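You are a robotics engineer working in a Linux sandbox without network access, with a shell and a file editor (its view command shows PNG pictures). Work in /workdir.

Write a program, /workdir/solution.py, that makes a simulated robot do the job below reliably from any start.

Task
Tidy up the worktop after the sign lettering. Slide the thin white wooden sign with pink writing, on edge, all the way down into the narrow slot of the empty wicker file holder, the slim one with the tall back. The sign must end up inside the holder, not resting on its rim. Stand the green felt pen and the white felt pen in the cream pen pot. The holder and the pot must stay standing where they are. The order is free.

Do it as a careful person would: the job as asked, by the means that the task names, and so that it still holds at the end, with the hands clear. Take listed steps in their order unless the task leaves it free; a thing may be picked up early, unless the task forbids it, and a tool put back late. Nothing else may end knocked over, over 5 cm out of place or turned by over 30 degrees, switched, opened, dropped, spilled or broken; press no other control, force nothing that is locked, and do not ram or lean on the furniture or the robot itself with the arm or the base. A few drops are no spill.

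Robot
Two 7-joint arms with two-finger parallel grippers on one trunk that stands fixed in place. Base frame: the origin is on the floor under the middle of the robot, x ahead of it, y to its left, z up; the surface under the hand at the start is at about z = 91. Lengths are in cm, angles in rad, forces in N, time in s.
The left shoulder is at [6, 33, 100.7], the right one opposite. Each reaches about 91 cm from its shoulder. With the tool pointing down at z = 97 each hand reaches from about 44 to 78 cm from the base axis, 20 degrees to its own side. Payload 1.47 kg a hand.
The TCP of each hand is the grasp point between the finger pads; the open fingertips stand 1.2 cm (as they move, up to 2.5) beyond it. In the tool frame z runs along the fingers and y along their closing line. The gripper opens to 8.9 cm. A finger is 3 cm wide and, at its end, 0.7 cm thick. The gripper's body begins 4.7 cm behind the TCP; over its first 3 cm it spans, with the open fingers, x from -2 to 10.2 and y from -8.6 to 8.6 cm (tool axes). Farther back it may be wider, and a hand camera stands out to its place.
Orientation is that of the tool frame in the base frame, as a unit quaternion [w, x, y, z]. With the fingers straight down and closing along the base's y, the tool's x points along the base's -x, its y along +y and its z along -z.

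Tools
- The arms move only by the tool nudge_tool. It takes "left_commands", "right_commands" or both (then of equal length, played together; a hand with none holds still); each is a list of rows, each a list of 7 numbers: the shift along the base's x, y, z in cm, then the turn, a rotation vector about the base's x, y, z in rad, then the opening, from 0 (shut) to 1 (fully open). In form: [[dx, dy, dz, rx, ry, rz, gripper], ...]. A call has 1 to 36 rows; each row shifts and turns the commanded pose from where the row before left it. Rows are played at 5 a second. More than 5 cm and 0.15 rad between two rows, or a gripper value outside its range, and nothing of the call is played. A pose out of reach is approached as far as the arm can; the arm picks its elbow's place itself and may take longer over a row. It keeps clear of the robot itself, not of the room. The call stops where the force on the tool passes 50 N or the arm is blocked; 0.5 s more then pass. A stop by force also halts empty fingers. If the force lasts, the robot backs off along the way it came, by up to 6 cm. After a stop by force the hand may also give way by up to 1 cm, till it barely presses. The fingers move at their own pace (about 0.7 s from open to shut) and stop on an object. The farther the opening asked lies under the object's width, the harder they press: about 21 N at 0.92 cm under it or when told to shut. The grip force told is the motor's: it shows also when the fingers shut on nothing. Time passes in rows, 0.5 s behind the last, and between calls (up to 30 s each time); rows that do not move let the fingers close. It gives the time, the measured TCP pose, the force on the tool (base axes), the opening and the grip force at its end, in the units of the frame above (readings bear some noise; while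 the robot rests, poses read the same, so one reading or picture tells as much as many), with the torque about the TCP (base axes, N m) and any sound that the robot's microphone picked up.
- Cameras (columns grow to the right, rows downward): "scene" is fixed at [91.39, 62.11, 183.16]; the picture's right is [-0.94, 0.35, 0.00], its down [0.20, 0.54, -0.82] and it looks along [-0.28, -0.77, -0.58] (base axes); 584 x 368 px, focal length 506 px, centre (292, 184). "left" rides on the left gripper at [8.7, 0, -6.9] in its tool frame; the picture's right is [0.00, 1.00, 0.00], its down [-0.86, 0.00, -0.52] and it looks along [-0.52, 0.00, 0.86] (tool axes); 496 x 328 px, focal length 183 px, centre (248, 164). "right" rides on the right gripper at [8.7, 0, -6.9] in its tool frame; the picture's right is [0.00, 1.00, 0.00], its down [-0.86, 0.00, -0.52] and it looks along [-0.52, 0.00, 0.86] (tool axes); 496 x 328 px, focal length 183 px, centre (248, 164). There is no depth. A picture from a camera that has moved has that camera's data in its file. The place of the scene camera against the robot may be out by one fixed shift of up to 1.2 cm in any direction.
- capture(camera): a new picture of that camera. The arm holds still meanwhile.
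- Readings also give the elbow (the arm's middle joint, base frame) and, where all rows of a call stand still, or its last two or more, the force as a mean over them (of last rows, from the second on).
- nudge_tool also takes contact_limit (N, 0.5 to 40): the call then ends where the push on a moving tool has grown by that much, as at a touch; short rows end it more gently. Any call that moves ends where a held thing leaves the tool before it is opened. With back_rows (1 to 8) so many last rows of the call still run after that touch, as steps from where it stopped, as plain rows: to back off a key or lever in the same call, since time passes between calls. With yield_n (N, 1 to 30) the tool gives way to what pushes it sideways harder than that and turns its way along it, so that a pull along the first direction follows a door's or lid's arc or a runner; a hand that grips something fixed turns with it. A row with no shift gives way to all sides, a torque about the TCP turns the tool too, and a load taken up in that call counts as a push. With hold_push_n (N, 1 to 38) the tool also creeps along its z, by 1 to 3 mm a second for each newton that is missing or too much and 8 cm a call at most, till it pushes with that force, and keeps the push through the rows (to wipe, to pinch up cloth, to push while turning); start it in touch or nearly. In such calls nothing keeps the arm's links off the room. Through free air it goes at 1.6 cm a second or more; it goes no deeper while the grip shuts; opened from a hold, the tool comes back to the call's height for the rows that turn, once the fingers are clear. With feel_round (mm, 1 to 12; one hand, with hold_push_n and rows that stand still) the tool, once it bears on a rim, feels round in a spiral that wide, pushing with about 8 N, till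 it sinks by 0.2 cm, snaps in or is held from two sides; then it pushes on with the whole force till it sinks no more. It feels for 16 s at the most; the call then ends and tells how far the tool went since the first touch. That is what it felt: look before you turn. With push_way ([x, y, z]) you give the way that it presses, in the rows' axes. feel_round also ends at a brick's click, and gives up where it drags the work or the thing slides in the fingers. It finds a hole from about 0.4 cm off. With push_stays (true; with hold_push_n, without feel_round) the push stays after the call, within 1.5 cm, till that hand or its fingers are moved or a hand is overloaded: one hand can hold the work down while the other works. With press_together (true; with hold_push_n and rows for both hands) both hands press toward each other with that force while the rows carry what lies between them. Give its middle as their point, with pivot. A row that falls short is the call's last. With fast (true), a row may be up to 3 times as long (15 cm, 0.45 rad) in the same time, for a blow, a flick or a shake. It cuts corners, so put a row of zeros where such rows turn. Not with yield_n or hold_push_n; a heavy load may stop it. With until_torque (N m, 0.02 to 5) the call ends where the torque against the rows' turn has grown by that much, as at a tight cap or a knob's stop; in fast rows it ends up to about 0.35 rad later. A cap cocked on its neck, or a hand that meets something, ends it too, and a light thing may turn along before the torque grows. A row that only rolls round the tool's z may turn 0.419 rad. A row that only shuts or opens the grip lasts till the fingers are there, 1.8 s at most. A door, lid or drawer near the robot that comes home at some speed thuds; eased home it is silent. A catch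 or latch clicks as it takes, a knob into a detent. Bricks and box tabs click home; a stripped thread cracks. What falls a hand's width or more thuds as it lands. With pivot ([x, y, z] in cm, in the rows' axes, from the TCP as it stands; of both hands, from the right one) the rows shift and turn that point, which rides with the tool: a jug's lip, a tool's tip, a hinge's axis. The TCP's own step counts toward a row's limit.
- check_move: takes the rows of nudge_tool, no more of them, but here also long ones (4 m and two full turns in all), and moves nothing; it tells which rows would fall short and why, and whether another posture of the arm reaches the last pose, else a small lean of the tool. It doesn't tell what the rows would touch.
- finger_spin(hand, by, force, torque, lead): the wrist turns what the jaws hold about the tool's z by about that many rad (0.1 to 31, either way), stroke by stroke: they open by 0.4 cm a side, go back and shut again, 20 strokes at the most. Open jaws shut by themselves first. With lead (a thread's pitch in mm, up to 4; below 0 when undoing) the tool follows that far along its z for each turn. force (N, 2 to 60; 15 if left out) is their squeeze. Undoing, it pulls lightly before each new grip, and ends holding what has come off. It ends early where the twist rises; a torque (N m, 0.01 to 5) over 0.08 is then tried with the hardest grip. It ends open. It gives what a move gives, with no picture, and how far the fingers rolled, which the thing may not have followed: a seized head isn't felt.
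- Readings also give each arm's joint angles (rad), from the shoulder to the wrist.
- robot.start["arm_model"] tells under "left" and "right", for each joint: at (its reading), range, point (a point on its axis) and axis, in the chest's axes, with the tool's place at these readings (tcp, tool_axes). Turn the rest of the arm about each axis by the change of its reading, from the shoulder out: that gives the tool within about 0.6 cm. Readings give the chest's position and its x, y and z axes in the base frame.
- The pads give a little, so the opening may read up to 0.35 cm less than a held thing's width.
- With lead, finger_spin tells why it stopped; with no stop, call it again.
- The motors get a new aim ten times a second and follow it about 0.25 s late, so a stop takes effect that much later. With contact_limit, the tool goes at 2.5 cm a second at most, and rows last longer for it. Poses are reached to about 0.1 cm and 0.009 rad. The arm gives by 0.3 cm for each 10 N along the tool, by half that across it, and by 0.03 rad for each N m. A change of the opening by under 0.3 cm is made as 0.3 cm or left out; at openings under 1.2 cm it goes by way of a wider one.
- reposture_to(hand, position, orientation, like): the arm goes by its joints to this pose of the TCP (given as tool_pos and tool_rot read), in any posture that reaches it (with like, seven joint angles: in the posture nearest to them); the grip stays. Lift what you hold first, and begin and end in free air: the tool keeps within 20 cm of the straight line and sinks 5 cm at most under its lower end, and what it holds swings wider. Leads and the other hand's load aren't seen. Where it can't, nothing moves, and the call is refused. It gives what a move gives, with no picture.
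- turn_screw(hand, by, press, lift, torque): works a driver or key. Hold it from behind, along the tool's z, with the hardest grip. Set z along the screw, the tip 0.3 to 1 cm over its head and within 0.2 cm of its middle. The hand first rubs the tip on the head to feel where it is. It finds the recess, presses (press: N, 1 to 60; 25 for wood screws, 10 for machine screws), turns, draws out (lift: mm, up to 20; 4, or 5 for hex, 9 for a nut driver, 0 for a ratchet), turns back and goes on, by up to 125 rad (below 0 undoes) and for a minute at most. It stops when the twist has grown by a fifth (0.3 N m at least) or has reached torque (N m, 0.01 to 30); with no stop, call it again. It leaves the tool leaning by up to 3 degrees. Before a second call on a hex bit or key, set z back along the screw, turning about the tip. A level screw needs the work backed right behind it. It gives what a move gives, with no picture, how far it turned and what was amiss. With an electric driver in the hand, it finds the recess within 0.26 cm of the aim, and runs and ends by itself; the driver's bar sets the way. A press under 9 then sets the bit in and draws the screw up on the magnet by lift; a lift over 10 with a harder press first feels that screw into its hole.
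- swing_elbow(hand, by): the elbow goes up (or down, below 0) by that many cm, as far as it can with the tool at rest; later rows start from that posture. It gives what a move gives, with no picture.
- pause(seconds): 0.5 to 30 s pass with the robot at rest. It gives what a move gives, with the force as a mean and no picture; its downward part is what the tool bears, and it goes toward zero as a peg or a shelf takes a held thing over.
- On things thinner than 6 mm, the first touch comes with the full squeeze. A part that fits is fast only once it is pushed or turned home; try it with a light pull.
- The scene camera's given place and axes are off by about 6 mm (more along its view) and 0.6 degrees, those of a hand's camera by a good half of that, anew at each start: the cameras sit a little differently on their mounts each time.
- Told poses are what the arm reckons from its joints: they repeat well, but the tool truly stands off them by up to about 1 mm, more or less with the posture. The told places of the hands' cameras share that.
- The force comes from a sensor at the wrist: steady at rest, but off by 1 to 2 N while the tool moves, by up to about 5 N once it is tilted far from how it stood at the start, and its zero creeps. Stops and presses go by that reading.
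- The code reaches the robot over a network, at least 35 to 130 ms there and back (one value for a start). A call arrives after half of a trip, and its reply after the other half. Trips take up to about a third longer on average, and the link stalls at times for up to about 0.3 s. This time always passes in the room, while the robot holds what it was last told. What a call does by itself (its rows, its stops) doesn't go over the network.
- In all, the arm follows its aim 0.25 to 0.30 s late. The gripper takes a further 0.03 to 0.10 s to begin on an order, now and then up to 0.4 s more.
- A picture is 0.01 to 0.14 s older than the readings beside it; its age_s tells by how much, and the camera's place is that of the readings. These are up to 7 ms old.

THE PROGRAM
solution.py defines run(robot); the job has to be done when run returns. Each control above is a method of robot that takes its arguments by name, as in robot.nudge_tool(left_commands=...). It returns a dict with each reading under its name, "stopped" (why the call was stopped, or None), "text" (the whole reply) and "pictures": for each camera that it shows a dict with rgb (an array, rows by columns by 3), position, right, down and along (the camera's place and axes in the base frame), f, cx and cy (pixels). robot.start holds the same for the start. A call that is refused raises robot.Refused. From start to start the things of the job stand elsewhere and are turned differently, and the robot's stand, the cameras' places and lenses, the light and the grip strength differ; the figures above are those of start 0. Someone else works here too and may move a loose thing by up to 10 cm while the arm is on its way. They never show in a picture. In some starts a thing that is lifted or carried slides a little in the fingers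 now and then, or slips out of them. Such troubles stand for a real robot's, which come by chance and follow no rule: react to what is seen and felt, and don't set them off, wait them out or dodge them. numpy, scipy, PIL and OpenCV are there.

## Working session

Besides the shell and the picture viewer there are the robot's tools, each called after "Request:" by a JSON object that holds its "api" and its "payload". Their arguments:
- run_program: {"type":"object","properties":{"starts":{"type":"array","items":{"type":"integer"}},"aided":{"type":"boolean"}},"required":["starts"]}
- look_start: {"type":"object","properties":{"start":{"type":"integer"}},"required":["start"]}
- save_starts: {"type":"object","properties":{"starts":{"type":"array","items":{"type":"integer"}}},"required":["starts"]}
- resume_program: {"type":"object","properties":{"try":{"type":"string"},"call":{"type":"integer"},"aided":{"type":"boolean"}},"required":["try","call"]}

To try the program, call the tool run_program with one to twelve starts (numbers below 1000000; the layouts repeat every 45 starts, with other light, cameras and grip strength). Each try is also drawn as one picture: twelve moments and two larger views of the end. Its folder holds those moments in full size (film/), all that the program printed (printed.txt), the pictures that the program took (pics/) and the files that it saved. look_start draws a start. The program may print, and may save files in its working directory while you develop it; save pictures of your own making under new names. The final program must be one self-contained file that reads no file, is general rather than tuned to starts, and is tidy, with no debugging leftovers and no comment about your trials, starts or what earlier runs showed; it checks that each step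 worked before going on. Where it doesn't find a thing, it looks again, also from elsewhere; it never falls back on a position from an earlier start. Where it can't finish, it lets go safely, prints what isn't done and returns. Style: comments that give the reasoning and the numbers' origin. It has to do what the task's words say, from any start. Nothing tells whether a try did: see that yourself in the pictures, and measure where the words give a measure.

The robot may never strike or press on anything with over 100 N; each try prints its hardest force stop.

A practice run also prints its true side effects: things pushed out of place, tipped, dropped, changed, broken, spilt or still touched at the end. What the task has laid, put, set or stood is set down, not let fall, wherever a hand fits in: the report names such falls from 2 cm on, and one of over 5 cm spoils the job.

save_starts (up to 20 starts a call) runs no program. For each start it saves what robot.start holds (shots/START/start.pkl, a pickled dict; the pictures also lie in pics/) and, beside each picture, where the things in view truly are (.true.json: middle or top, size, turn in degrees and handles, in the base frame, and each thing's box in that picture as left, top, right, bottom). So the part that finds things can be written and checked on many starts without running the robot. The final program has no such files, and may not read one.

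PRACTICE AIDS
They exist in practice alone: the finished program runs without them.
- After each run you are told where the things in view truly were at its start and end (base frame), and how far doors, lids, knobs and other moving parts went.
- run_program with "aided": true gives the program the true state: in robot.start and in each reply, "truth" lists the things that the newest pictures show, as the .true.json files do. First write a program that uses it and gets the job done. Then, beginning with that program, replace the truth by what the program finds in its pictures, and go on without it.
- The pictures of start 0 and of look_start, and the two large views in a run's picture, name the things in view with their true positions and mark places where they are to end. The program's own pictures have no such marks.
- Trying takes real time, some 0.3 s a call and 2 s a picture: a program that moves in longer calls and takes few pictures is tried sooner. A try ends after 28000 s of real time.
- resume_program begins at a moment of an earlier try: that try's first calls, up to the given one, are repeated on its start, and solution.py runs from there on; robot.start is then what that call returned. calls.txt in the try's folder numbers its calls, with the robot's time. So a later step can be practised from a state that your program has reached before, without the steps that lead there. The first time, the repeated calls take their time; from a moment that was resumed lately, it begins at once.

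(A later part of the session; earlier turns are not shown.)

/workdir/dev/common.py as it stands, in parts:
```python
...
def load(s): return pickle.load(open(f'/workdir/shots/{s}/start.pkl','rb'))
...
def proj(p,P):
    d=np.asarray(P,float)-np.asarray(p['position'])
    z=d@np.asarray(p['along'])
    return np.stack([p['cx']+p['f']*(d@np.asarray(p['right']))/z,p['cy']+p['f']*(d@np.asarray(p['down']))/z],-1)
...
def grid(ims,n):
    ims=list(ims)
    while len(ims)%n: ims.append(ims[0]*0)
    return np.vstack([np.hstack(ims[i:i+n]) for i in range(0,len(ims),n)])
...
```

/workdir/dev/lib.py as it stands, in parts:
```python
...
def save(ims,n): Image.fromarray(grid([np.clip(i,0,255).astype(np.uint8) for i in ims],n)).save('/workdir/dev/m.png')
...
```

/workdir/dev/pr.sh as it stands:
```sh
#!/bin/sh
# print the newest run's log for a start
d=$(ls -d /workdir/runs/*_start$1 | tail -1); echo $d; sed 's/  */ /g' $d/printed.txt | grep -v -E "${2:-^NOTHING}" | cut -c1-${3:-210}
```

```bash
cd /workdir; for s in 6 3 40; do sh dev/pr.sh $s 'inpot|find (holder|pot)|stopped in row|^cpu' 170 | tail -n +4; done
```

```text
[42|49] find white pen 0.95 <[ 52.06 -12.03 91.55] x[-0. 0. -1.] z[-0. 1. 0.]> [0.95 0.95 0.36] ERR [0.06 0.07 0.05] true yaw 0.0 tilt 89
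[42|49] plan 1.67 right 1.00 [ 0.97 0. -0.25] [-0.04 0.08 0.14 1.87 0.26 1.19 1.56] [ 0.09 0.47 0.25 1.58 -0.35 -0.31 0.27]
[51|66] find green pen 0.87 <[ 55.53 -15.83 91.55] x[-0. 0. -1.] z[ 0. -1. -0.]> [0.87 0.8 0.78] ERR [0.03 0.17 0.05] true yaw 0.0 tilt 89
[56|70] find green pen 0.85 <[ 55.5 -15.8 91.55] x[ 0. 0. -1.] z[-0. -1. -0.]> [0.85 0.77 0.72] ERR [0. 0.2 0.05] true yaw 0.0 tilt 89
[57|72] shut green pen 1.09 [0.1, -0.2, 0.0] TRUE ['[55.6, -16.0, 91.5] y1.0 t89', '[52.0, -12.1, 91.5] y0.0 t89', '[83.6, -3.4, 98.5] y167.0 t0', '[82.4, -1.4, 98.5] y16
[61|74] hold green pen 0.82 <[ 55.44 -15.67 96.46] x[-0.01 0. -1. ] z[ 0.01 -1. -0. ]> 1 0.25 ERR [-0.06 0.33 -0.14] true yaw 1.0 tilt 90
[61|74] plan2 1.01 True [ 0.09 0.47 0.25 1.58 -0.35 -0.31 0.27] [80.82 -5.18 98.45]
[77|89] hold green pen 0.88 <[ 80.98 -4.98 113.82] x[0.91 0.41 0.09] z[-0.05 -0.1 0.99]> 1 0.30 ERR [ 0.18 0.12 -0.08] true yaw 113.0 tilt 7
[80|100] down green pen True <[80.79 -5.08 98.38] x[0.91 0.4 0.1 ] z[-0.06 -0.1 0.99]> [-0.03 0.04 -0.08] [0.4, -0.5, -0.1] ERR [-0.01 0.02 -0.12] true yaw 113.0 tilt 7
[85|104] plan 2.82 right 1.00 [ 0.97 0. -0.25] [-0.64 -0.04 0.8 1.99 0.3 1.15 1.62] [ 0.08 0.48 0.35 1.54 -0.35 -0.24 0.06]
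[93|112] find white pen 0.94 <[ 52.02 -11.98 91.55] x[-0. 0. -1.] z[ 0. -1. -0.]> [0.94 0.87 0.87] ERR [0.02 0.12 0.05] true yaw 0.0 tilt 89
[98|115] find white pen 0.93 <[ 52.02 -11.97 91.55] x[-0. 0. -1.] z[ 0. -1. -0.]> [0.93 0.86 0.86] ERR [0.02 0.13 0.05] true yaw 0.0 tilt 89
[99|117] shut white pen 1.09 [0.3, 0.1, -0.1] TRUE ['[80.7, -5.3, 98.5] y113.0 t8', '[52.0, -12.1, 91.5] y0.0 t89', '[82.4, -1.4, 98.5] y167.0 t0', '[83.6, -3.4, 98.5] y1
The white pen: it slipped out of the fingers.
[100|120] TROUBLE white pen TRUE ['[80.7, -5.3, 98.5] y113.0 t8', '[52.1, -13.2, 91.5] y1.0 t89', '[82.4, -1.4, 98.5] y167.0 t0', '[83.6, -3.4, 98.5] y167.0 t0']
[105|124] find white pen 0.86 <[ 52.07 -13.05 91.55] x[-0. 0. -1.] z[-0.01 1. 0. ]> [0.41 0.86 0.86] ERR [-0.03 0.15 0.05] true yaw 1.0 tilt 89
[132|154] find sign 0.96 <[79.01 25.02 91. ] x[-0.58 0.81 0. ] z[0. 0. 1.]> [0.96 0.89 0.56] ERR [ 0.05 0.05 -0.04] true yaw 125.0 tilt 0
[132|154] find white pen 0.98 <[ 52.1 -13.09 91.55] x[-0. 0. -1.] z[-0.01 1. 0. ]> [0.98 0.91 0.91] ERR [0. 0.11 0.05] true yaw 1.0 tilt 89
[132|154] plan 2.58 right 1.00 [ 0.97 0. -0.25] [ 0.93 -0.03 -0.77 1.99 0.25 1.15 1.62] [ 0.5 0.45 -0.04 1.58 0.35 -0.32 -0.36]
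[141|167] find white pen 0.92 <[ 52.06 -13.08 91.55] x[-0. 0. -1.] z[ 0.02 -1. -0. ]> [0.92 0.85 0.85] ERR [-0.04 0.12 0.05] true yaw 1.0 tilt 89
[146|171] find white pen 0.94 <[ 52.08 -13.07 91.55] x[-0. 0. -1.] z[ 0.01 -1. -0. ]> [0.94 0.87 0.87] ERR [-0.02 0.13 0.05] true yaw 1.0 tilt 89
[147|173] shut white pen 1.09 [0.1, -0.1, 0.1] TRUE ['[80.7, -5.3, 98.5] y113.0 t8', '[52.1, -13.2, 91.5] y1.0 t89', '[82.4, -1.4, 98.5] y167.0 t0', '[83.6, -3.4, 98.5] y
The white pen: it slipped out of the fingers.
[148|175] TROUBLE white pen TRUE ['[80.7, -5.3, 98.5] y113.0 t8', '[52.1, -13.4, 91.5] y0.0 t89', '[82.4, -1.4, 98.5] y167.0 t0', '[83.6, -3.4, 98.5] y167.0 t0']
[153|179] find white pen 0.42 <[34.05 14.48 91.55] x[ 0. 0. -1.] z[0. 1. 0.]> [0.42 0.41 0.4 ] ERR [-18.05 27.88 0.05] true yaw 0.0 tilt 89
[179|207] find sign 0.97 <[79. 25.02 91. ] x[-0.58 0.81 0. ] z[0. 0. 1.]> [0.97 0.9 0.55] ERR [ 0.04 0.04 -0.04] true yaw 125.0 tilt 0
[179|207] find white pen 0.90 <[ 52.16 -13.32 91.55] x[ 0. -0. -1.] z[ 0.01 -1. 0. ]> [0.9 0.9 0.44] ERR [0.06 0.08 0.05] true yaw 0.0 tilt 89
[179|207] plan 2.61 right 1.00 [ 0.97 0. -0.25] [ 0.95 -0.04 -0.79 1.99 0.24 1.15 1.63] [ 0.5 0.45 -0.04 1.58 0.35 -0.32 -0.36]
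[188|220] find white pen 0.92 <[ 52.1 -13.29 91.55] x[ 0. -0. -1.] z[ 0.01 -1. 0. ]> [0.92 0.85 0.84] ERR [0. 0.11 0.05] true yaw 0.0 tilt 89
[193|224] find white pen 0.91 <[ 52.11 -13.27 91.55] x[ 0. -0. -1.] z[ 0.01 -1. 0. ]> [0.91 0.85 0.84] ERR [0.01 0.13 0.05] true yaw 0.0 tilt 89
[194|226] shut white pen 1.09 [0.0, 0.0, 0.2] TRUE ['[80.7, -5.3, 98.5] y113.0 t8', '[52.1, -13.4, 91.5] y1.0 t89', '[82.4, -1.4, 98.5] y167.0 t0', '[83.6, -3.4, 98.5] y1
[198|228] hold white pen 0.78 <[ 52.1 -13.27 96.65] x[ 0.01 -0.01 -1. ] z[ 0.01 -1. 0.01]> 1 0.11 ERR [0. 0.03 0.15] true yaw 1.0 tilt 89
[198|228] plan2 1.61 True [ 0.5 0.45 -0.04 1.58 0.35 -0.32 -0.36] [79.61 -2.24 98.45]
[216|244] hold white pen 0.93 <[ 80.3 -2.01 113.78] x[0.92 0.36 0.17] z[-0.18 -0. 0.98]> 1 1.25 ERR [ 0.2 0.09 -0.12] true yaw 101.0 tilt 11
[219|255] down white pen True <[79.6 -2.14 98.37] x[0.93 0.36 0.09] z[-0.11 0.03 0.99]> [-0. 0.05 -0.08] [0.1, -0.7, 0.3] ERR [ 0.2 0.06 -0.13] true yaw 101.0 tilt 7
[224|259] plan 6.66 left 0.40 [-0.87 -0.31 -0.39] [-0.27 0.48 0.02 1.49 -1.76 -0.78 0.66] [ 0.94 0.27 -0.01 1.41 -1.12 1.83 1.07]
[237|274] find sign 0.95 <[78.99 25. 91. ] x[-0.58 0.82 0. ] z[0. 0. 1.]> [0.95 0.89 0.88] ERR [ 0.02 0.03 -0.04] true yaw 125.0 tilt 0
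[242|278] find sign 0.91 <[78.97 25.02 91. ] x[-0.58 0.82 0. ] z[0. 0. 1.]> [0.91 0.84 0.65] ERR [ 0. 0.05 -0.04] true yaw 125.0 tilt 0
[243|281] shut sign 0.40 [0.6, 0.1, -0.3] TRUE ['[77.7, 24.1, 98.7] y125.0 t0']
[247|283] hold sign 0.97 <[79.22 25.14 96.05] x[-0.58 0.82 -0. ] z[-0.02 -0.01 1. ]> 1 0.31 ERR [ 0.03 0.01 -0.03] true yaw 125.0 tilt 0
[247|283] plan2 4.57 True [ 0.94 0.27 -0.01 1.41 -1.12 1.83 1.07] [52.72 12.84 91.6 ]
 stopped: stopped (left hand): the held thing left the tool; the commanded pose is now the measured one
The sign: it slipped out of the fingers.
[253|296] TROUBLE sign TRUE ['[82.5, 24.6, 93.0] y144.0 t90']
[257|298] find sign 0.83 <[78.12 18.58 91.3 ] x[-0.81 0.58 0. ] z[0.58 0.81 0. ]> [0.25 0.83 0.54] ERR [ 0.1 0.2 -0.03] true yaw 144.0 tilt 90
[286|337] find sign 0.97 <[78.18 18.54 91.3 ] x[-0.81 0.58 0. ] z[0.58 0.81 0. ]> [0.97 0.9 0.56] ERR [ 0.13 0.17 -0.03] true yaw 144.0 tilt 90
The sign: no grip serves to bring it there.
[286|337] TROUBLE sign TRUE ['[82.5, 24.6, 93.0] y144.0 t90']
[316|381] find sign 0.98 <[78.18 18.51 91.3 ] x[-0.81 0.58 0. ] z[0.58 0.81 0. ]> [0.98 0.91 0.56] ERR [ 0.14 0.14 -0.03] true yaw 144.0 tilt 90
The sign: no grip serves to bring it there.
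[316|381] TROUBLE sign TRUE ['[82.5, 24.6, 93.0] y144.0 t90']
[346|427] find sign 0.97 <[78.21 18.5 91.3 ] x[-0.81 0.58 0. ] z[0.58 0.81 0. ]> [0.97 0.9 0.57] ERR [ 0.15 0.14 -0.03] true yaw 144.0 tilt 90
The sign: no grip serves to bring it there.
[346|427] TROUBLE sign TRUE ['[82.5, 24.6, 93.0] y144.0 t90']
Not done: the sign is not in the holder.
[346|427] RESULT {'green pen', 'white pen'}
[41|48] find white pen 0.95 <[ 57.09 -12.21 91.55] x[-0. 0. -1.] z[-0. 1. 0.]> [0.95 0.95 0.81] ERR [ 0.09 -0.11 0.05] true yaw 0.0 tilt 89
[41|48] plan 1.71 right 1.00 [ 0.97 0. -0.25] [0.02 0.25 0.06 1.65 0.25 1.24 1.57] [ 0.41 0.25 -0.04 1.84 0.39 -0.35 -0.43]
[50|65] find green pen 0.89 <[ 60.61 -15.96 91.55] x[-0. 0. -1.] z[ 0.01 -1. -0. ]> [0.89 0.83 0.82] ERR [0.11 0.04 0.05] true yaw 0.0 tilt 89
[55|69] find green pen 0.71 <[ 60.71 -16.01 91.55] x[ 0. 0. -1.] z[-0. -1. -0.]> [0.71 0.64 0.61] ERR [ 0.21 -0.01 0.05] true yaw 0.0 tilt 89
[56|71] shut green pen 1.08 [-0.3, 0.2, 0.0] TRUE ['[60.5, -16.0, 91.6] y1.0 t90', '[57.0, -12.1, 91.5] y0.0 t89', '[77.8, -15.3, 98.5] y52.0 t0', '[80.1, -15.0, 98.5] y5
[60|73] hold green pen 0.73 <[ 60.65 -15.88 96.46] x[-0. -0.01 -1. ] z[ 0.01 -1. 0.01]> 1 0.16 ERR [ 0.05 0.02 -0.04] true yaw 1.0 tilt 90
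[60|73] plan2 1.00 True [ 0.41 0.25 -0.04 1.84 0.39 -0.35 -0.43] [ 77.02 -12.31 98.45]
[77|90] hold green pen 0.84 <[ 77.15 -12.16 113.88] x[0.96 0.26 0.06] z[-0.09 0.09 0.99]> 1 0.21 ERR [ 0.15 -0.06 0.08] true yaw 103.0 tilt 7
[80|101] down green pen True <[ 77.06 -12.45 98.53] x[0.96 0.26 0.06] z[-0.08 0.09 0.99]> [-0. -0.14 0.08] [-1.2, 0.6, 1.8] ERR [ 0.06 -0.05 0.03] true yaw 103.0 tilt 7
[85|105] plan 4.70 right 1.00 [ 0.97 0. -0.25] [-0.12 0.15 0.29 1.79 0.22 1.17 1.65] [ 0.15 0.19 0.11 1.92 0.01 -0.33 -0.03]
[93|112] find white pen 0.89 <[ 57.15 -12.33 91.55] x[-0. 0. -1.] z[ 0. -1. -0.]> [0.89 0.82 0.8 ] ERR [ 0.15 -0.23 0.05] true yaw 0.0 tilt 89
[98|116] find white pen 0.87 <[ 57.16 -12.25 91.55] x[-0. 0. -1.] z[ 0.01 -1. -0. ]> [0.87 0.81 0.8 ] ERR [ 0.16 -0.15 0.05] true yaw 0.0 tilt 89
[99|118] shut white pen 1.08 [0.2, -0.1, 0.2] TRUE ['[76.6, -12.4, 98.5] y101.0 t10', '[57.1, -12.1, 91.5] y0.0 t89', '[77.8, -15.3, 98.5] y52.0 t0', '[80.1, -15.0, 98.5]
[103|120] hold white pen 0.81 <[ 57.14 -12.23 96.65] x[ 0. -0.04 -1. ] z[-0. -1. 0.04]> 1 0.38 ERR [ 0.04 -0.13 0.05] true yaw 0.0 tilt 89
[103|120] plan2 4.14 True [ 0.15 0.19 0.11 1.92 0.01 -0.33 -0.03] [ 76.18 -14.86 98.49]
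 stopped: stopped (right hand): the held thing left the tool; the commanded pose is now the measured one
The white pen: it slipped out of the fingers.
[113|132] TROUBLE white pen TRUE ['[78.8, -15.6, 98.0] y96.0 t26', '[71.0, 7.9, 91.5] y97.0 t89', '[80.2, -14.7, 98.5] y52.0 t2', '[80.0, -15.6, 98.1] y57.0 t24']
[117|134] find white pen 0.29 <[ 95.49 -27.68 91.55] x[-0. 0. -1.] z[-0.16 0.99 0. ]> [0.29 0.28 0.17] ERR [ 15.69 -12.28 -6.35] true yaw 43.0 tilt 28
[146|166] find sign 0.83 <[66.81 13.16 91. ] x[-0.97 0.25 0. ] z[0. 0. 1.]> [0.83 0.76 0.43] ERR [ 0.1 -0.37 -0.04] true yaw 166.0 tilt 0
[146|166] find white pen 0.90 <[70.53 11.14 91.55] x[ 0. -0. -1.] z[ 0.97 -0.26 0. ]> [0.9 0.9 0.57] ERR [ 0.03 -0.26 0.05] true yaw -105.0 tilt 89
The white pen: no grip serves to bring it there.
[146|166] TROUBLE white pen TRUE ['[78.6, -15.2, 97.7] y90.0 t31', '[70.5, 11.4, 91.5] y-105.0 t89']
[177|208] find sign 0.93 <[66.8 13.17 91. ] x[-0.97 0.24 0. ] z[0. 0. 1.]> [0.93 0.86 0.83] ERR [ 0.1 -0.35 -0.04] true yaw 166.0 tilt 0
[177|208] find white pen 0.97 <[70.52 11.15 91.55] x[ 0. -0. -1.] z[ 0.97 -0.26 0. ]> [0.97 0.9 0.9 ] ERR [ 0.02 -0.25 0.05] true yaw -105.0 tilt 89
[177|208] plan 1.90 right 2.70 [ 0. -0.61 -0.79] [ 0.26 0.53 0.3 1.11 0.36 1.08 -0.94] [ 0.38 0.01 0.61 1.57 -0.47 1.08 0.81]
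[184|220] find sign 0.78 <[66.71 13.43 91. ] x[-0.97 0.24 0. ] z[0. 0. 1.]> [0.78 0.71 0.68] ERR [ 0. -0.09 -0.04] true yaw 166.0 tilt 0
[189|225] find sign 0.79 <[66.68 13.46 91. ] x[-0.97 0.24 0. ] z[0. 0. 1.]> [0.79 0.71 0.63] ERR [-0.03 -0.07 -0.04] true yaw 166.0 tilt 0
[190|228] shut sign 2.73 [-0.2, -0.1, 0.3] TRUE ['[66.2, 11.9, 98.7] y166.0 t0']
[194|230] hold sign 0.67 <[66.68 12.68 95.61] x[-0.97 0.24 -0. ] z[0.01 0.07 1. ]> 1 0.92 ERR [-0.03 -0.08 -0.02] true yaw 166.0 tilt 4
[194|230] plan2 1.70 True [ 0.14 -0.07 0.82 1.67 -0.47 0.97 0.84] [48.56 12.87 91.6 ]
[208|244] hold sign 0.54 <[ 48.28 12.24 104.96] x[-0.29 0.96 0.01] z[0.04 0. 1. ]> 17 0.43 ERR [ 0.05 0.09 -0.03] true yaw 107.0 tilt 2
[211|254] down sign True <[48.53 12.79 91.85] x[-0.21 0.98 -0. ] z[0. 0. 1.]> [ 0.1 -0.07 0.27] [-0.6, 0.2, 0.2] ERR [ 0.12 -0.03 0.22] true yaw 102.0 tilt 2
The white pen: no grip serves to bring it there.
[216|259] TROUBLE white pen TRUE ['[78.6, -15.2, 97.7] y90.0 t31', '[70.5, 11.4, 91.5] y-105.0 t89']
[245|294] inholder 0.72 [[46.74 13.48 99.5 ]]
[245|294] find white pen 1.03 <[70.49 11.07 91.55] x[ 0. -0. -1.] z[ 0.97 -0.26 0. ]> [1.03 0.96 0.96] ERR [-0.01 -0.33 0.05] true yaw -105.0 tilt 89
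The white pen: no grip serves to bring it there.
[245|294] TROUBLE white pen TRUE ['[78.6, -15.2, 97.7] y90.0 t31', '[70.5, 11.4, 91.5] y-105.0 t89']
Not done: the white pen is not in the pot.
[245|294] RESULT {'green pen', 'sign'}
[40|48] find white pen 0.95 <[ 56.95 -17.18 91.55] x[ 0. -0. -1.] z[ 0. -1. 0.]> [0.95 0.95 0.79] ERR [-0.05 -0.08 0.05] true yaw 0.0 tilt 89
[40|48] plan 1.51 right 1.00 [ 0.97 0. -0.25] [-0.04 0.24 0.02 1.65 0.26 1.26 1.47] [ 0.02 0.4 0.1 1.68 -0.24 -0.38 0.15]
[49|65] find green pen 0.90 <[ 60.47 -20.9 91.55] x[ 0. -0. -1.] z[ 0. -1. 0.]> [0.9 0.83 0.8 ] ERR [-0.03 0.1 0.05] true yaw 0.0 tilt 89
[54|68] find green pen 0.73 <[ 60.48 -20.9 91.55] x[-0. -0. -1.] z[-0. -1. 0.]> [0.73 0.65 0.64] ERR [-0.02 0.1 0.05] true yaw 0.0 tilt 89
[55|71] shut green pen 1.07 [-0.1, 0.3, 0.1] TRUE ['[60.5, -21.0, 91.5] y0.0 t89', '[57.0, -17.1, 91.5] y0.0 t89', '[86.1, -22.6, 98.5] y97.0 t0', '[87.5, -20.8, 98.5] y9
[59|73] hold green pen 0.66 <[ 60.37 -20.98 96.56] x[-0. -0.02 -1. ] z[ 0.01 -1. 0.02]> 1 0.23 ERR [-0.03 0.12 -0.04] true yaw 0.0 tilt 89
[59|73] plan2 0.87 True [ 0.02 0.4 0.1 1.68 -0.24 -0.38 0.15] [ 83.29 -21.11 98.45]
 stopped: stopped (right hand): the held thing left the tool; the commanded pose is now the measured one
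The green pen: it slipped out of the fingers.
[61|77] TROUBLE green pen TRUE ['[61.3, -15.5, 91.5] y6.0 t89', '[57.0, -17.1, 91.5] y0.0 t89', '[86.1, -22.6, 98.5] y97.0 t0', '[87.5, -20.8, 98.5] y97.0 t0']
[66|82] find green pen 0.86 <[ 61.3 -15.58 91.55] x[ 0. -0. -1.] z[ 0.12 -0.99 0. ]> [0.84 0.86 0.85] ERR [-0. -0.08 0.05] true yaw 6.0 tilt 89
[93|111] find sign 0.97 <[68.9 27.71 91. ] x[-0.95 -0.3 0. ] z[0. 0. 1.]> [0.97 0.9 0.9 ] ERR [-0.09 -0.09 -0.04] true yaw -162.0 tilt 0
[93|111] find green pen 0.90 <[ 61.34 -15.46 91.55] x[ 0. -0. -1.] z[ 0.13 -0.99 0. ]> [0.9 0.85 0.83] ERR [0.04 0.04 0.05] true yaw 6.0 tilt 89
[93|111] find white pen 1.01 <[ 56.94 -17.19 91.55] x[ 0. -0. -1.] z[ 0. -1. 0.]> [1.01 0.94 0.94] ERR [-0.06 -0.09 0.05] true yaw 0.0 tilt 89
[93|111] plan 1.35 right 1.00 [ 0.97 0. -0.25] [0.01 0.34 0.09 1.52 0.23 1.3 1.46] [ 0.02 0.4 0.1 1.68 -0.24 -0.38 0.15]
[102|126] find green pen 0.89 <[ 61.28 -15.59 91.55] x[ 0. -0. -1.] z[ 0.11 -0.99 0. ]> [0.89 0.82 0.81] ERR [-0.02 -0.09 0.05] true yaw 6.0 tilt 89
[107|130] find green pen 0.66 <[ 61.31 -15.41 91.55] x[ 0. -0. -1.] z[ 0.11 -0.99 0. ]> [0.66 0.6 0.6 ] ERR [0.01 0.09 0.05] true yaw 6.0 tilt 89
[108|132] shut green pen 1.07 [0.4, 0.6, 0.2] TRUE ['[61.3, -15.5, 91.5] y6.0 t89', '[57.0, -17.1, 91.5] y0.0 t89', '[86.1, -22.6, 98.5] y97.0 t0', '[87.5, -20.8, 98.5] y
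[112|134] hold green pen 0.75 <[ 61.24 -15.51 96.55] x[-0.01 -0.01 -1. ] z[ 0.1 -0.99 0.01]> 1 0.24 ERR [-0.06 -0.01 0.05] true yaw 6.0 tilt 90
[112|134] plan2 0.86 True [ 0.02 0.4 0.1 1.68 -0.24 -0.38 0.15] [ 83.29 -21.12 98.45]
[125|146] hold green pen 0.87 <[ 83.36 -21.03 113.95] x[0.97 0.2 0.11] z[-0.11 -0.02 0.99]> 1 0.37 ERR [ 0.06 -0.13 0.05] true yaw 101.0 tilt 6
[128|157] down green pen True <[ 83.3 -21.02 98.45] x[0.97 0.21 0.12] z[-0.12 0. 0.99]> [-0.05 0.1 -0.02] [2.6, 1.1, -0.3] ERR [-0. -0.22 -0.05] true yaw 101.0 tilt 6
[133|161] plan 4.05 right 1.00 [ 0.97 0. -0.25] [-0.22 0.12 0.29 1.82 0.23 1.2 1.56] [-0.04 0.54 0.5 1.27 -1.73 0.72 1.52]
[141|169] find white pen 0.95 <[ 56.99 -17.12 91.55] x[ 0. -0. -1.] z[ 0.01 -1. 0. ]> [0.95 0.88 0.87] ERR [-0.01 -0.02 0.05] true yaw 0.0 tilt 89
[146|173] find white pen 0.91 <[ 57. -17.15 91.55] x[ 0. -0. -1.] z[ 0.01 -1. 0. ]> [0.91 0.84 0.84] ERR [ 0. -0.05 0.05] true yaw 0.0 tilt 89
[147|175] shut white pen 1.07 [0.4, 0.4, 0.1] TRUE ['[83.2, -20.8, 98.5] y101.0 t8', '[57.0, -17.1, 91.5] y0.0 t89', '[86.1, -22.6, 98.5] y97.0 t0', '[87.5, -20.8, 98.5] 
[151|177] hold white pen 0.77 <[ 56.95 -17.22 96.74] x[-0. -0.02 -1. ] z[ 0.01 -1. 0.02]> 1 0.33 ERR [-0.05 -0.12 0.14] true yaw 0.0 tilt 89
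[151|177] plan2 3.50 True [ 0.32 0.5 -0.06 1.27 -1.49 0.54 1.53] [ 85.24 -18.63 98.45]
 stopped: stopped (right hand): the held thing left the tool; the commanded pose is now the measured one
The white pen: it slipped out of the fingers.
[156|185] TROUBLE white pen TRUE ['[83.2, -20.8, 98.5] y101.0 t8', '[62.8, -4.4, 91.5] y9.0 t89', '[86.1, -22.6, 98.5] y97.0 t0', '[87.5, -20.8, 98.5] y97.0 t0']
[161|190] find white pen 0.93 <[62.8 -4.49 91.55] x[-0. 0. -1.] z[-0.2 0.98 0. ]> [0.93 0.93 0.93] ERR [ 0. -0.09 0.05] true yaw 9.0 tilt 89
[188|220] find sign 0.97 <[68.9 27.71 91. ] x[-0.95 -0.3 0. ] z[0. 0. 1.]> [0.97 0.9 0.89] ERR [-0.09 -0.08 -0.04] true yaw -162.0 tilt 0
[188|220] find white pen 1.04 <[62.76 -4.5 91.55] x[-0. 0. -1.] z[-0.2 0.98 0. ]> [1.04 0.97 0.97] ERR [-0.04 -0.1 0.05] true yaw 9.0 tilt 89
[188|220] plan 3.25 right 1.00 [ 0.97 0. -0.25] [ 0.26 0.5 -0. 1.28 0.26 1.35 1.57] [ 0.33 0.5 -0.06 1.27 -1.49 0.54 1.53]
[197|234] find white pen 0.97 <[62.81 -4.4 91.55] x[-0. 0. -1.] z[ 0.2 -0.98 -0. ]> [0.97 0.9 0.9 ] ERR [ 0.01 -0. 0.05] true yaw 9.0 tilt 89
[202|239] find white pen 0.93 <[62.82 -4.32 91.55] x[-0. 0. -1.] z[ 0.2 -0.98 -0. ]> [0.93 0.86 0.85] ERR [0.02 0.08 0.05] true yaw 9.0 tilt 89
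[203|241] shut white pen 1.07 [0.6, 0.0, 0.2] TRUE ['[83.2, -20.8, 98.5] y101.0 t8', '[62.8, -4.4, 91.5] y9.0 t89', '[86.1, -22.6, 98.5] y97.0 t0', '[87.5, -20.8, 98.5] y
[207|244] hold white pen 0.88 <[62.69 -4.39 96.48] x[-0. -0.02 -1. ] z[ 0.2 -0.98 0.01]> 1 0.27 ERR [-0.11 0.11 -0.02] true yaw 9.0 tilt 89
[207|244] plan2 2.71 True [ 0.33 0.5 -0.06 1.27 -1.49 0.54 1.53] [ 85.23 -18.6 98.45]
[222|259] hold white pen 0.91 <[ 85.27 -18.56 113.93] x[ 0.96 -0.26 0.07] z[-0.04 0.11 0.99]> 1 0.19 ERR [ 0.07 -0.16 -0.07] true yaw -1.0 tilt 7
[225|270] down white pen True <[ 85.28 -18.56 98.41] x[ 0.96 -0.25 0.06] z[-0.03 0.11 0.99]> [-0. 0.02 -0.05] [3.1, 0.9, -0.4] ERR [-0.02 -0.26 -0.09] true yaw -1.0 tilt 
[230|274] plan 1.99 left 2.70 [ 0. 0.61 -0.79] [-0.22 0.43 0.1 1.18 0.61 1.43 1.69] [ 0.47 0.43 0.04 1.13 -0.63 1.84 -1.23]
[245|295] find sign 0.89 <[68.92 27.77 91. ] x[-0.95 -0.3 0. ] z[0. 0. 1.]> [0.89 0.81 0.49] ERR [-0.07 -0.02 -0.04] true yaw -162.0 tilt 0
[250|299] find sign 0.76 <[68.88 27.74 91. ] x[-0.95 -0.31 0. ] z[0. 0. 1.]> [0.76 0.7 0.59] ERR [-0.11 -0.05 -0.04] true yaw -162.0 tilt 0
[251|302] shut sign 2.73 [0.1, -0.2, -0.2] TRUE ['[69.5, 26.2, 98.7] y-162.0 t0']
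The sign: it slipped out of the fingers.
[252|304] TROUBLE sign TRUE ['[67.7, 30.7, 93.0] y-159.0 t90']
[256|306] find sign 0.51 <[67.32 31.44 91.3 ] x[0.93 0.36 0. ] z[ 0.36 -0.93 0. ]> [0.16 0.51 0.31] ERR [ 2.41 -6.39 -0.03] true yaw -159.0 tilt 90
[283|344] find sign 0.86 <[70.43 23.42 91.3 ] x[-0.93 -0.36 0. ] z[-0.36 0.93 0. ]> [0.17 0.86 0.51] ERR [-0.03 -0.13 -0.03] true yaw -159.0 tilt 90
[283|344] plan 3.58 left 2.70 [ 0. -1. -0.04] [-0.01 0.39 -0.13 1.39 0.09 1.36 -1.34] [-0.09 0.81 0.62 0.94 1.17 0.57 1.5 ]
[289|358] find sign 0.81 <[70.38 23.4 91.3 ] x[-0.93 -0.36 0. ] z[-0.36 0.93 0. ]> [0.81 0.74 0.65] ERR [-0.08 -0.16 -0.03] true yaw -159.0 tilt 90
[294|368] find sign 0.86 <[70.4 23.41 91.3 ] x[-0.93 -0.36 0. ] z[-0.36 0.93 0. ]> [0.86 0.79 0.65] ERR [-0.08 -0.16 -0.03] true yaw -159.0 tilt 90
[295|377] shut sign 2.75 [0.0, -0.1, 0.0] TRUE ['[67.7, 30.8, 93.0] y-158.0 t90']
[299|379] hold sign 0.87 <[70.42 23.37 96.33] x[-0.93 -0.36 0.01] z[-0.36 0.93 -0.01]> 1 0.10 ERR [-0.07 -0.18 0.05] true yaw -158.0 tilt 91
[299|379] plan2 3.11 True [-0.09 0.81 0.62 0.94 1.17 0.57 1.5 ] [85.41 2.28 91.6 ]
 stopped: stopped (left hand): the held thing left the tool; the commanded pose is now the measured one
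The sign: it slipped out of the fingers.
[301|384] TROUBLE sign TRUE ['[68.4, 29.4, 93.0] y-151.0 t90']
[306|389] find sign 0.76 <[71.99 22.52 91.3 ] x[-0.88 -0.48 0. ] z[-0.48 0.88 0. ]> [0.34 0.76 0.67] ERR [-0.09 -0.17 -0.03] true yaw -151.0 tilt 90
[336|429] find sign 0.90 <[72.04 22.57 91.3 ] x[-0.88 -0.48 0. ] z[-0.48 0.88 0. ]> [0.9 0.83 0.51] ERR [-0.03 -0.11 -0.03] true yaw -151.0 tilt 90
[336|429] plan 3.50 left 2.70 [ 0. -1. -0.04] [-0.09 0.37 0.02 1.42 0.03 1.33 -1.15] [-0.1 0.81 0.63 0.95 1.16 0.56 1.5 ]
[342|445] find sign 0.80 <[72. 22.52 91.3 ] x[-0.88 -0.48 0. ] z[-0.48 0.88 0. ]> [0.8 0.73 0.65] ERR [-0.09 -0.17 -0.03] true yaw -151.0 tilt 90
[347|455] find sign 0.84 <[72.01 22.52 91.3 ] x[-0.88 -0.48 0. ] z[-0.48 0.88 0. ]> [0.84 0.77 0.66] ERR [-0.08 -0.17 -0.03] true yaw -151.0 tilt 90
[348|463] shut sign 2.73 [0.0, -0.1, 0.4] TRUE ['[68.3, 29.3, 93.0] y-151.0 t90']
[352|465] hold sign 0.83 <[71.93 22.47 96.42] x[-0.87 -0.49 -0. ] z[-0.49 0.87 -0. ]> 1 0.19 ERR [-0.1 -0.13 0.08] true yaw -151.0 tilt 90
[352|465] plan2 3.07 True [-0.1 0.81 0.63 0.95 1.16 0.56 1.5 ] [85.4 2.27 91.6 ]
[370|486] hold sign 0.60 <[ 86.55 1.56 105.31] x[ 0.82 0.57 -0.01] z[-0.04 0.06 1. ]> 17 1.15 ERR [-0. -0.18 -0.07] true yaw 35.0 tilt 4
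[373|497] down sign True <[85.49 2.39 91.54] x[0.87 0.49 0. ] z[-0. 0. 1.]> [ 0.07 0.05 -0.07] [0.5, -0.2, 0.7] ERR [-0.06 -0.14 -0.1 ] true yaw 29.0 tilt 0
[406|533] inholder 0.58 [[ 84.78 2.34 100.1 ]]
[406|533] RESULT {'green pen', 'white pen', 'sign'}
```

```bash
cd /workdir; sh dev/pr.sh 2 'inpot|find (holder|pot|sign|green)|stopped in row|^cpu|TROUBLE' 150 | sed -n '8,16p'; python - <<'E'
import pickle,sys
sys.path.insert(0,'/workdir/dev')
from common import *
ims=[]
L=pickle.load(open('/workdir/runs/022_start2/log.pkl','rb')); print([(i,e['name'][0],e['call']) for i,e in enumerate(L)][24:34])
for i in(28,29,30): ims.append(cv2.resize(L[i]['pic']['rgb'],(496,328)))
L=pickle.load(open('/workdir/runs/022_start3/log.pkl','rb')); print([(i,e['name'][0],e['call']) for i,e in enumerate(L)][32:48])
for i in range(37,46):
    p=L[i]['pic']; u=proj(p,(78.8,-14,100)); k=6 if L[i]['name']!='scene' else 3
    ims.append(cv2.warpAffine(p['rgb'],np.array([[k,0,248-k*u[0]],[0,k,164-k*u[1]]]),(496,328),flags=cv2.INTER_CUBIC))
Image.fromarray(grid(ims,3)).save('/workdir/dev/m.png')
E
```

```text
[76|95] down green pen True <[71.08 -2.83 98.66] x[ 0.92 0.4 -0.01] z[ 0.06 -0.1 0.99]> [-0.05 -0.05 0.21] [1.6, -0.2, -3.4] ERR [-0.12 0.27 0.16] tru
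[81|99] plan 2.63 right 1.00 [ 0.97 0. -0.25] [ 0.52 0.34 0.15 1.49 -0.25 1.47 -0.87] [ 0.02 0.13 0.26 1.95 -0.82 -0.4 0.69]
[89|108] find white pen 0.89 <[ 52. -12.7 91.55] x[ 0. -0. -1.] z[-0. 1. -0.]> [0.89 0.83 0.79] ERR [ 0. -0.6 0.05] true yaw 0.0 tilt 89
[94|112] find white pen 0.29 <[ 51.68 -13.07 91.55] x[ 0. -0. -1.] z[-0.02 1. -0. ]> [0.29 0.2 0.19] ERR [-0.32 -0.97 0.05] true yaw 0.0 tilt 89
The white pen: the white pen does not show where it was.
[127|152] find white pen 0.99 <[ 51.95 -12.45 91.55] x[ 0. -0. -1.] z[-0. 1. -0.]> [0.99 0.93 0.92] ERR [-0.05 -0.35 0.05] true yaw 0.0 tilt 89
[127|152] plan 10.66 left 0.40 [ 0.26 -0.6 -0.76] [ 0.66 0.84 -0.84 0.78 -0.04 1.37 -0.77] [ 0.95 -0.75 -0.7 2.09 -0.26 0.98 -2.19]
[141|173] shut sign 0.40 [-0.4, 0.2, -0.1] TRUE ['[79.1, 29.5, 98.7] y123.0 t0']
[145|175] hold sign 0.94 <[80.72 30.01 95.93] x[-0.55 0.83 -0. ] z[-0.01 -0. 1. ]> 1 0.33 ERR [ 0.08 -0.23 -0.22] true yaw 123.0 tilt 0
[(24, 'r', 79), (25, 's', 87), (26, 'l', 88), (27, 'r', 89), (28, 's', 92), (29, 'l', 93), (30, 'r', 94), (31, 'r', 104), (32, 'r', 108), (33, 'r', 112)]
[(32, 'l', 102), (33, 'r', 103), (34, 's', 115), (35, 'l', 116), (36, 'r', 117), (37, 'r', 122), (38, 'r', 126), (39, 'r', 130), (40, 'l', 137), (41, 'l', 141), (42, 'l', 145), (43, 's', 146), (44, 'r', 153), (45, 'r', 157), (46, 'r', 161), (47, 'l', 168)]
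```

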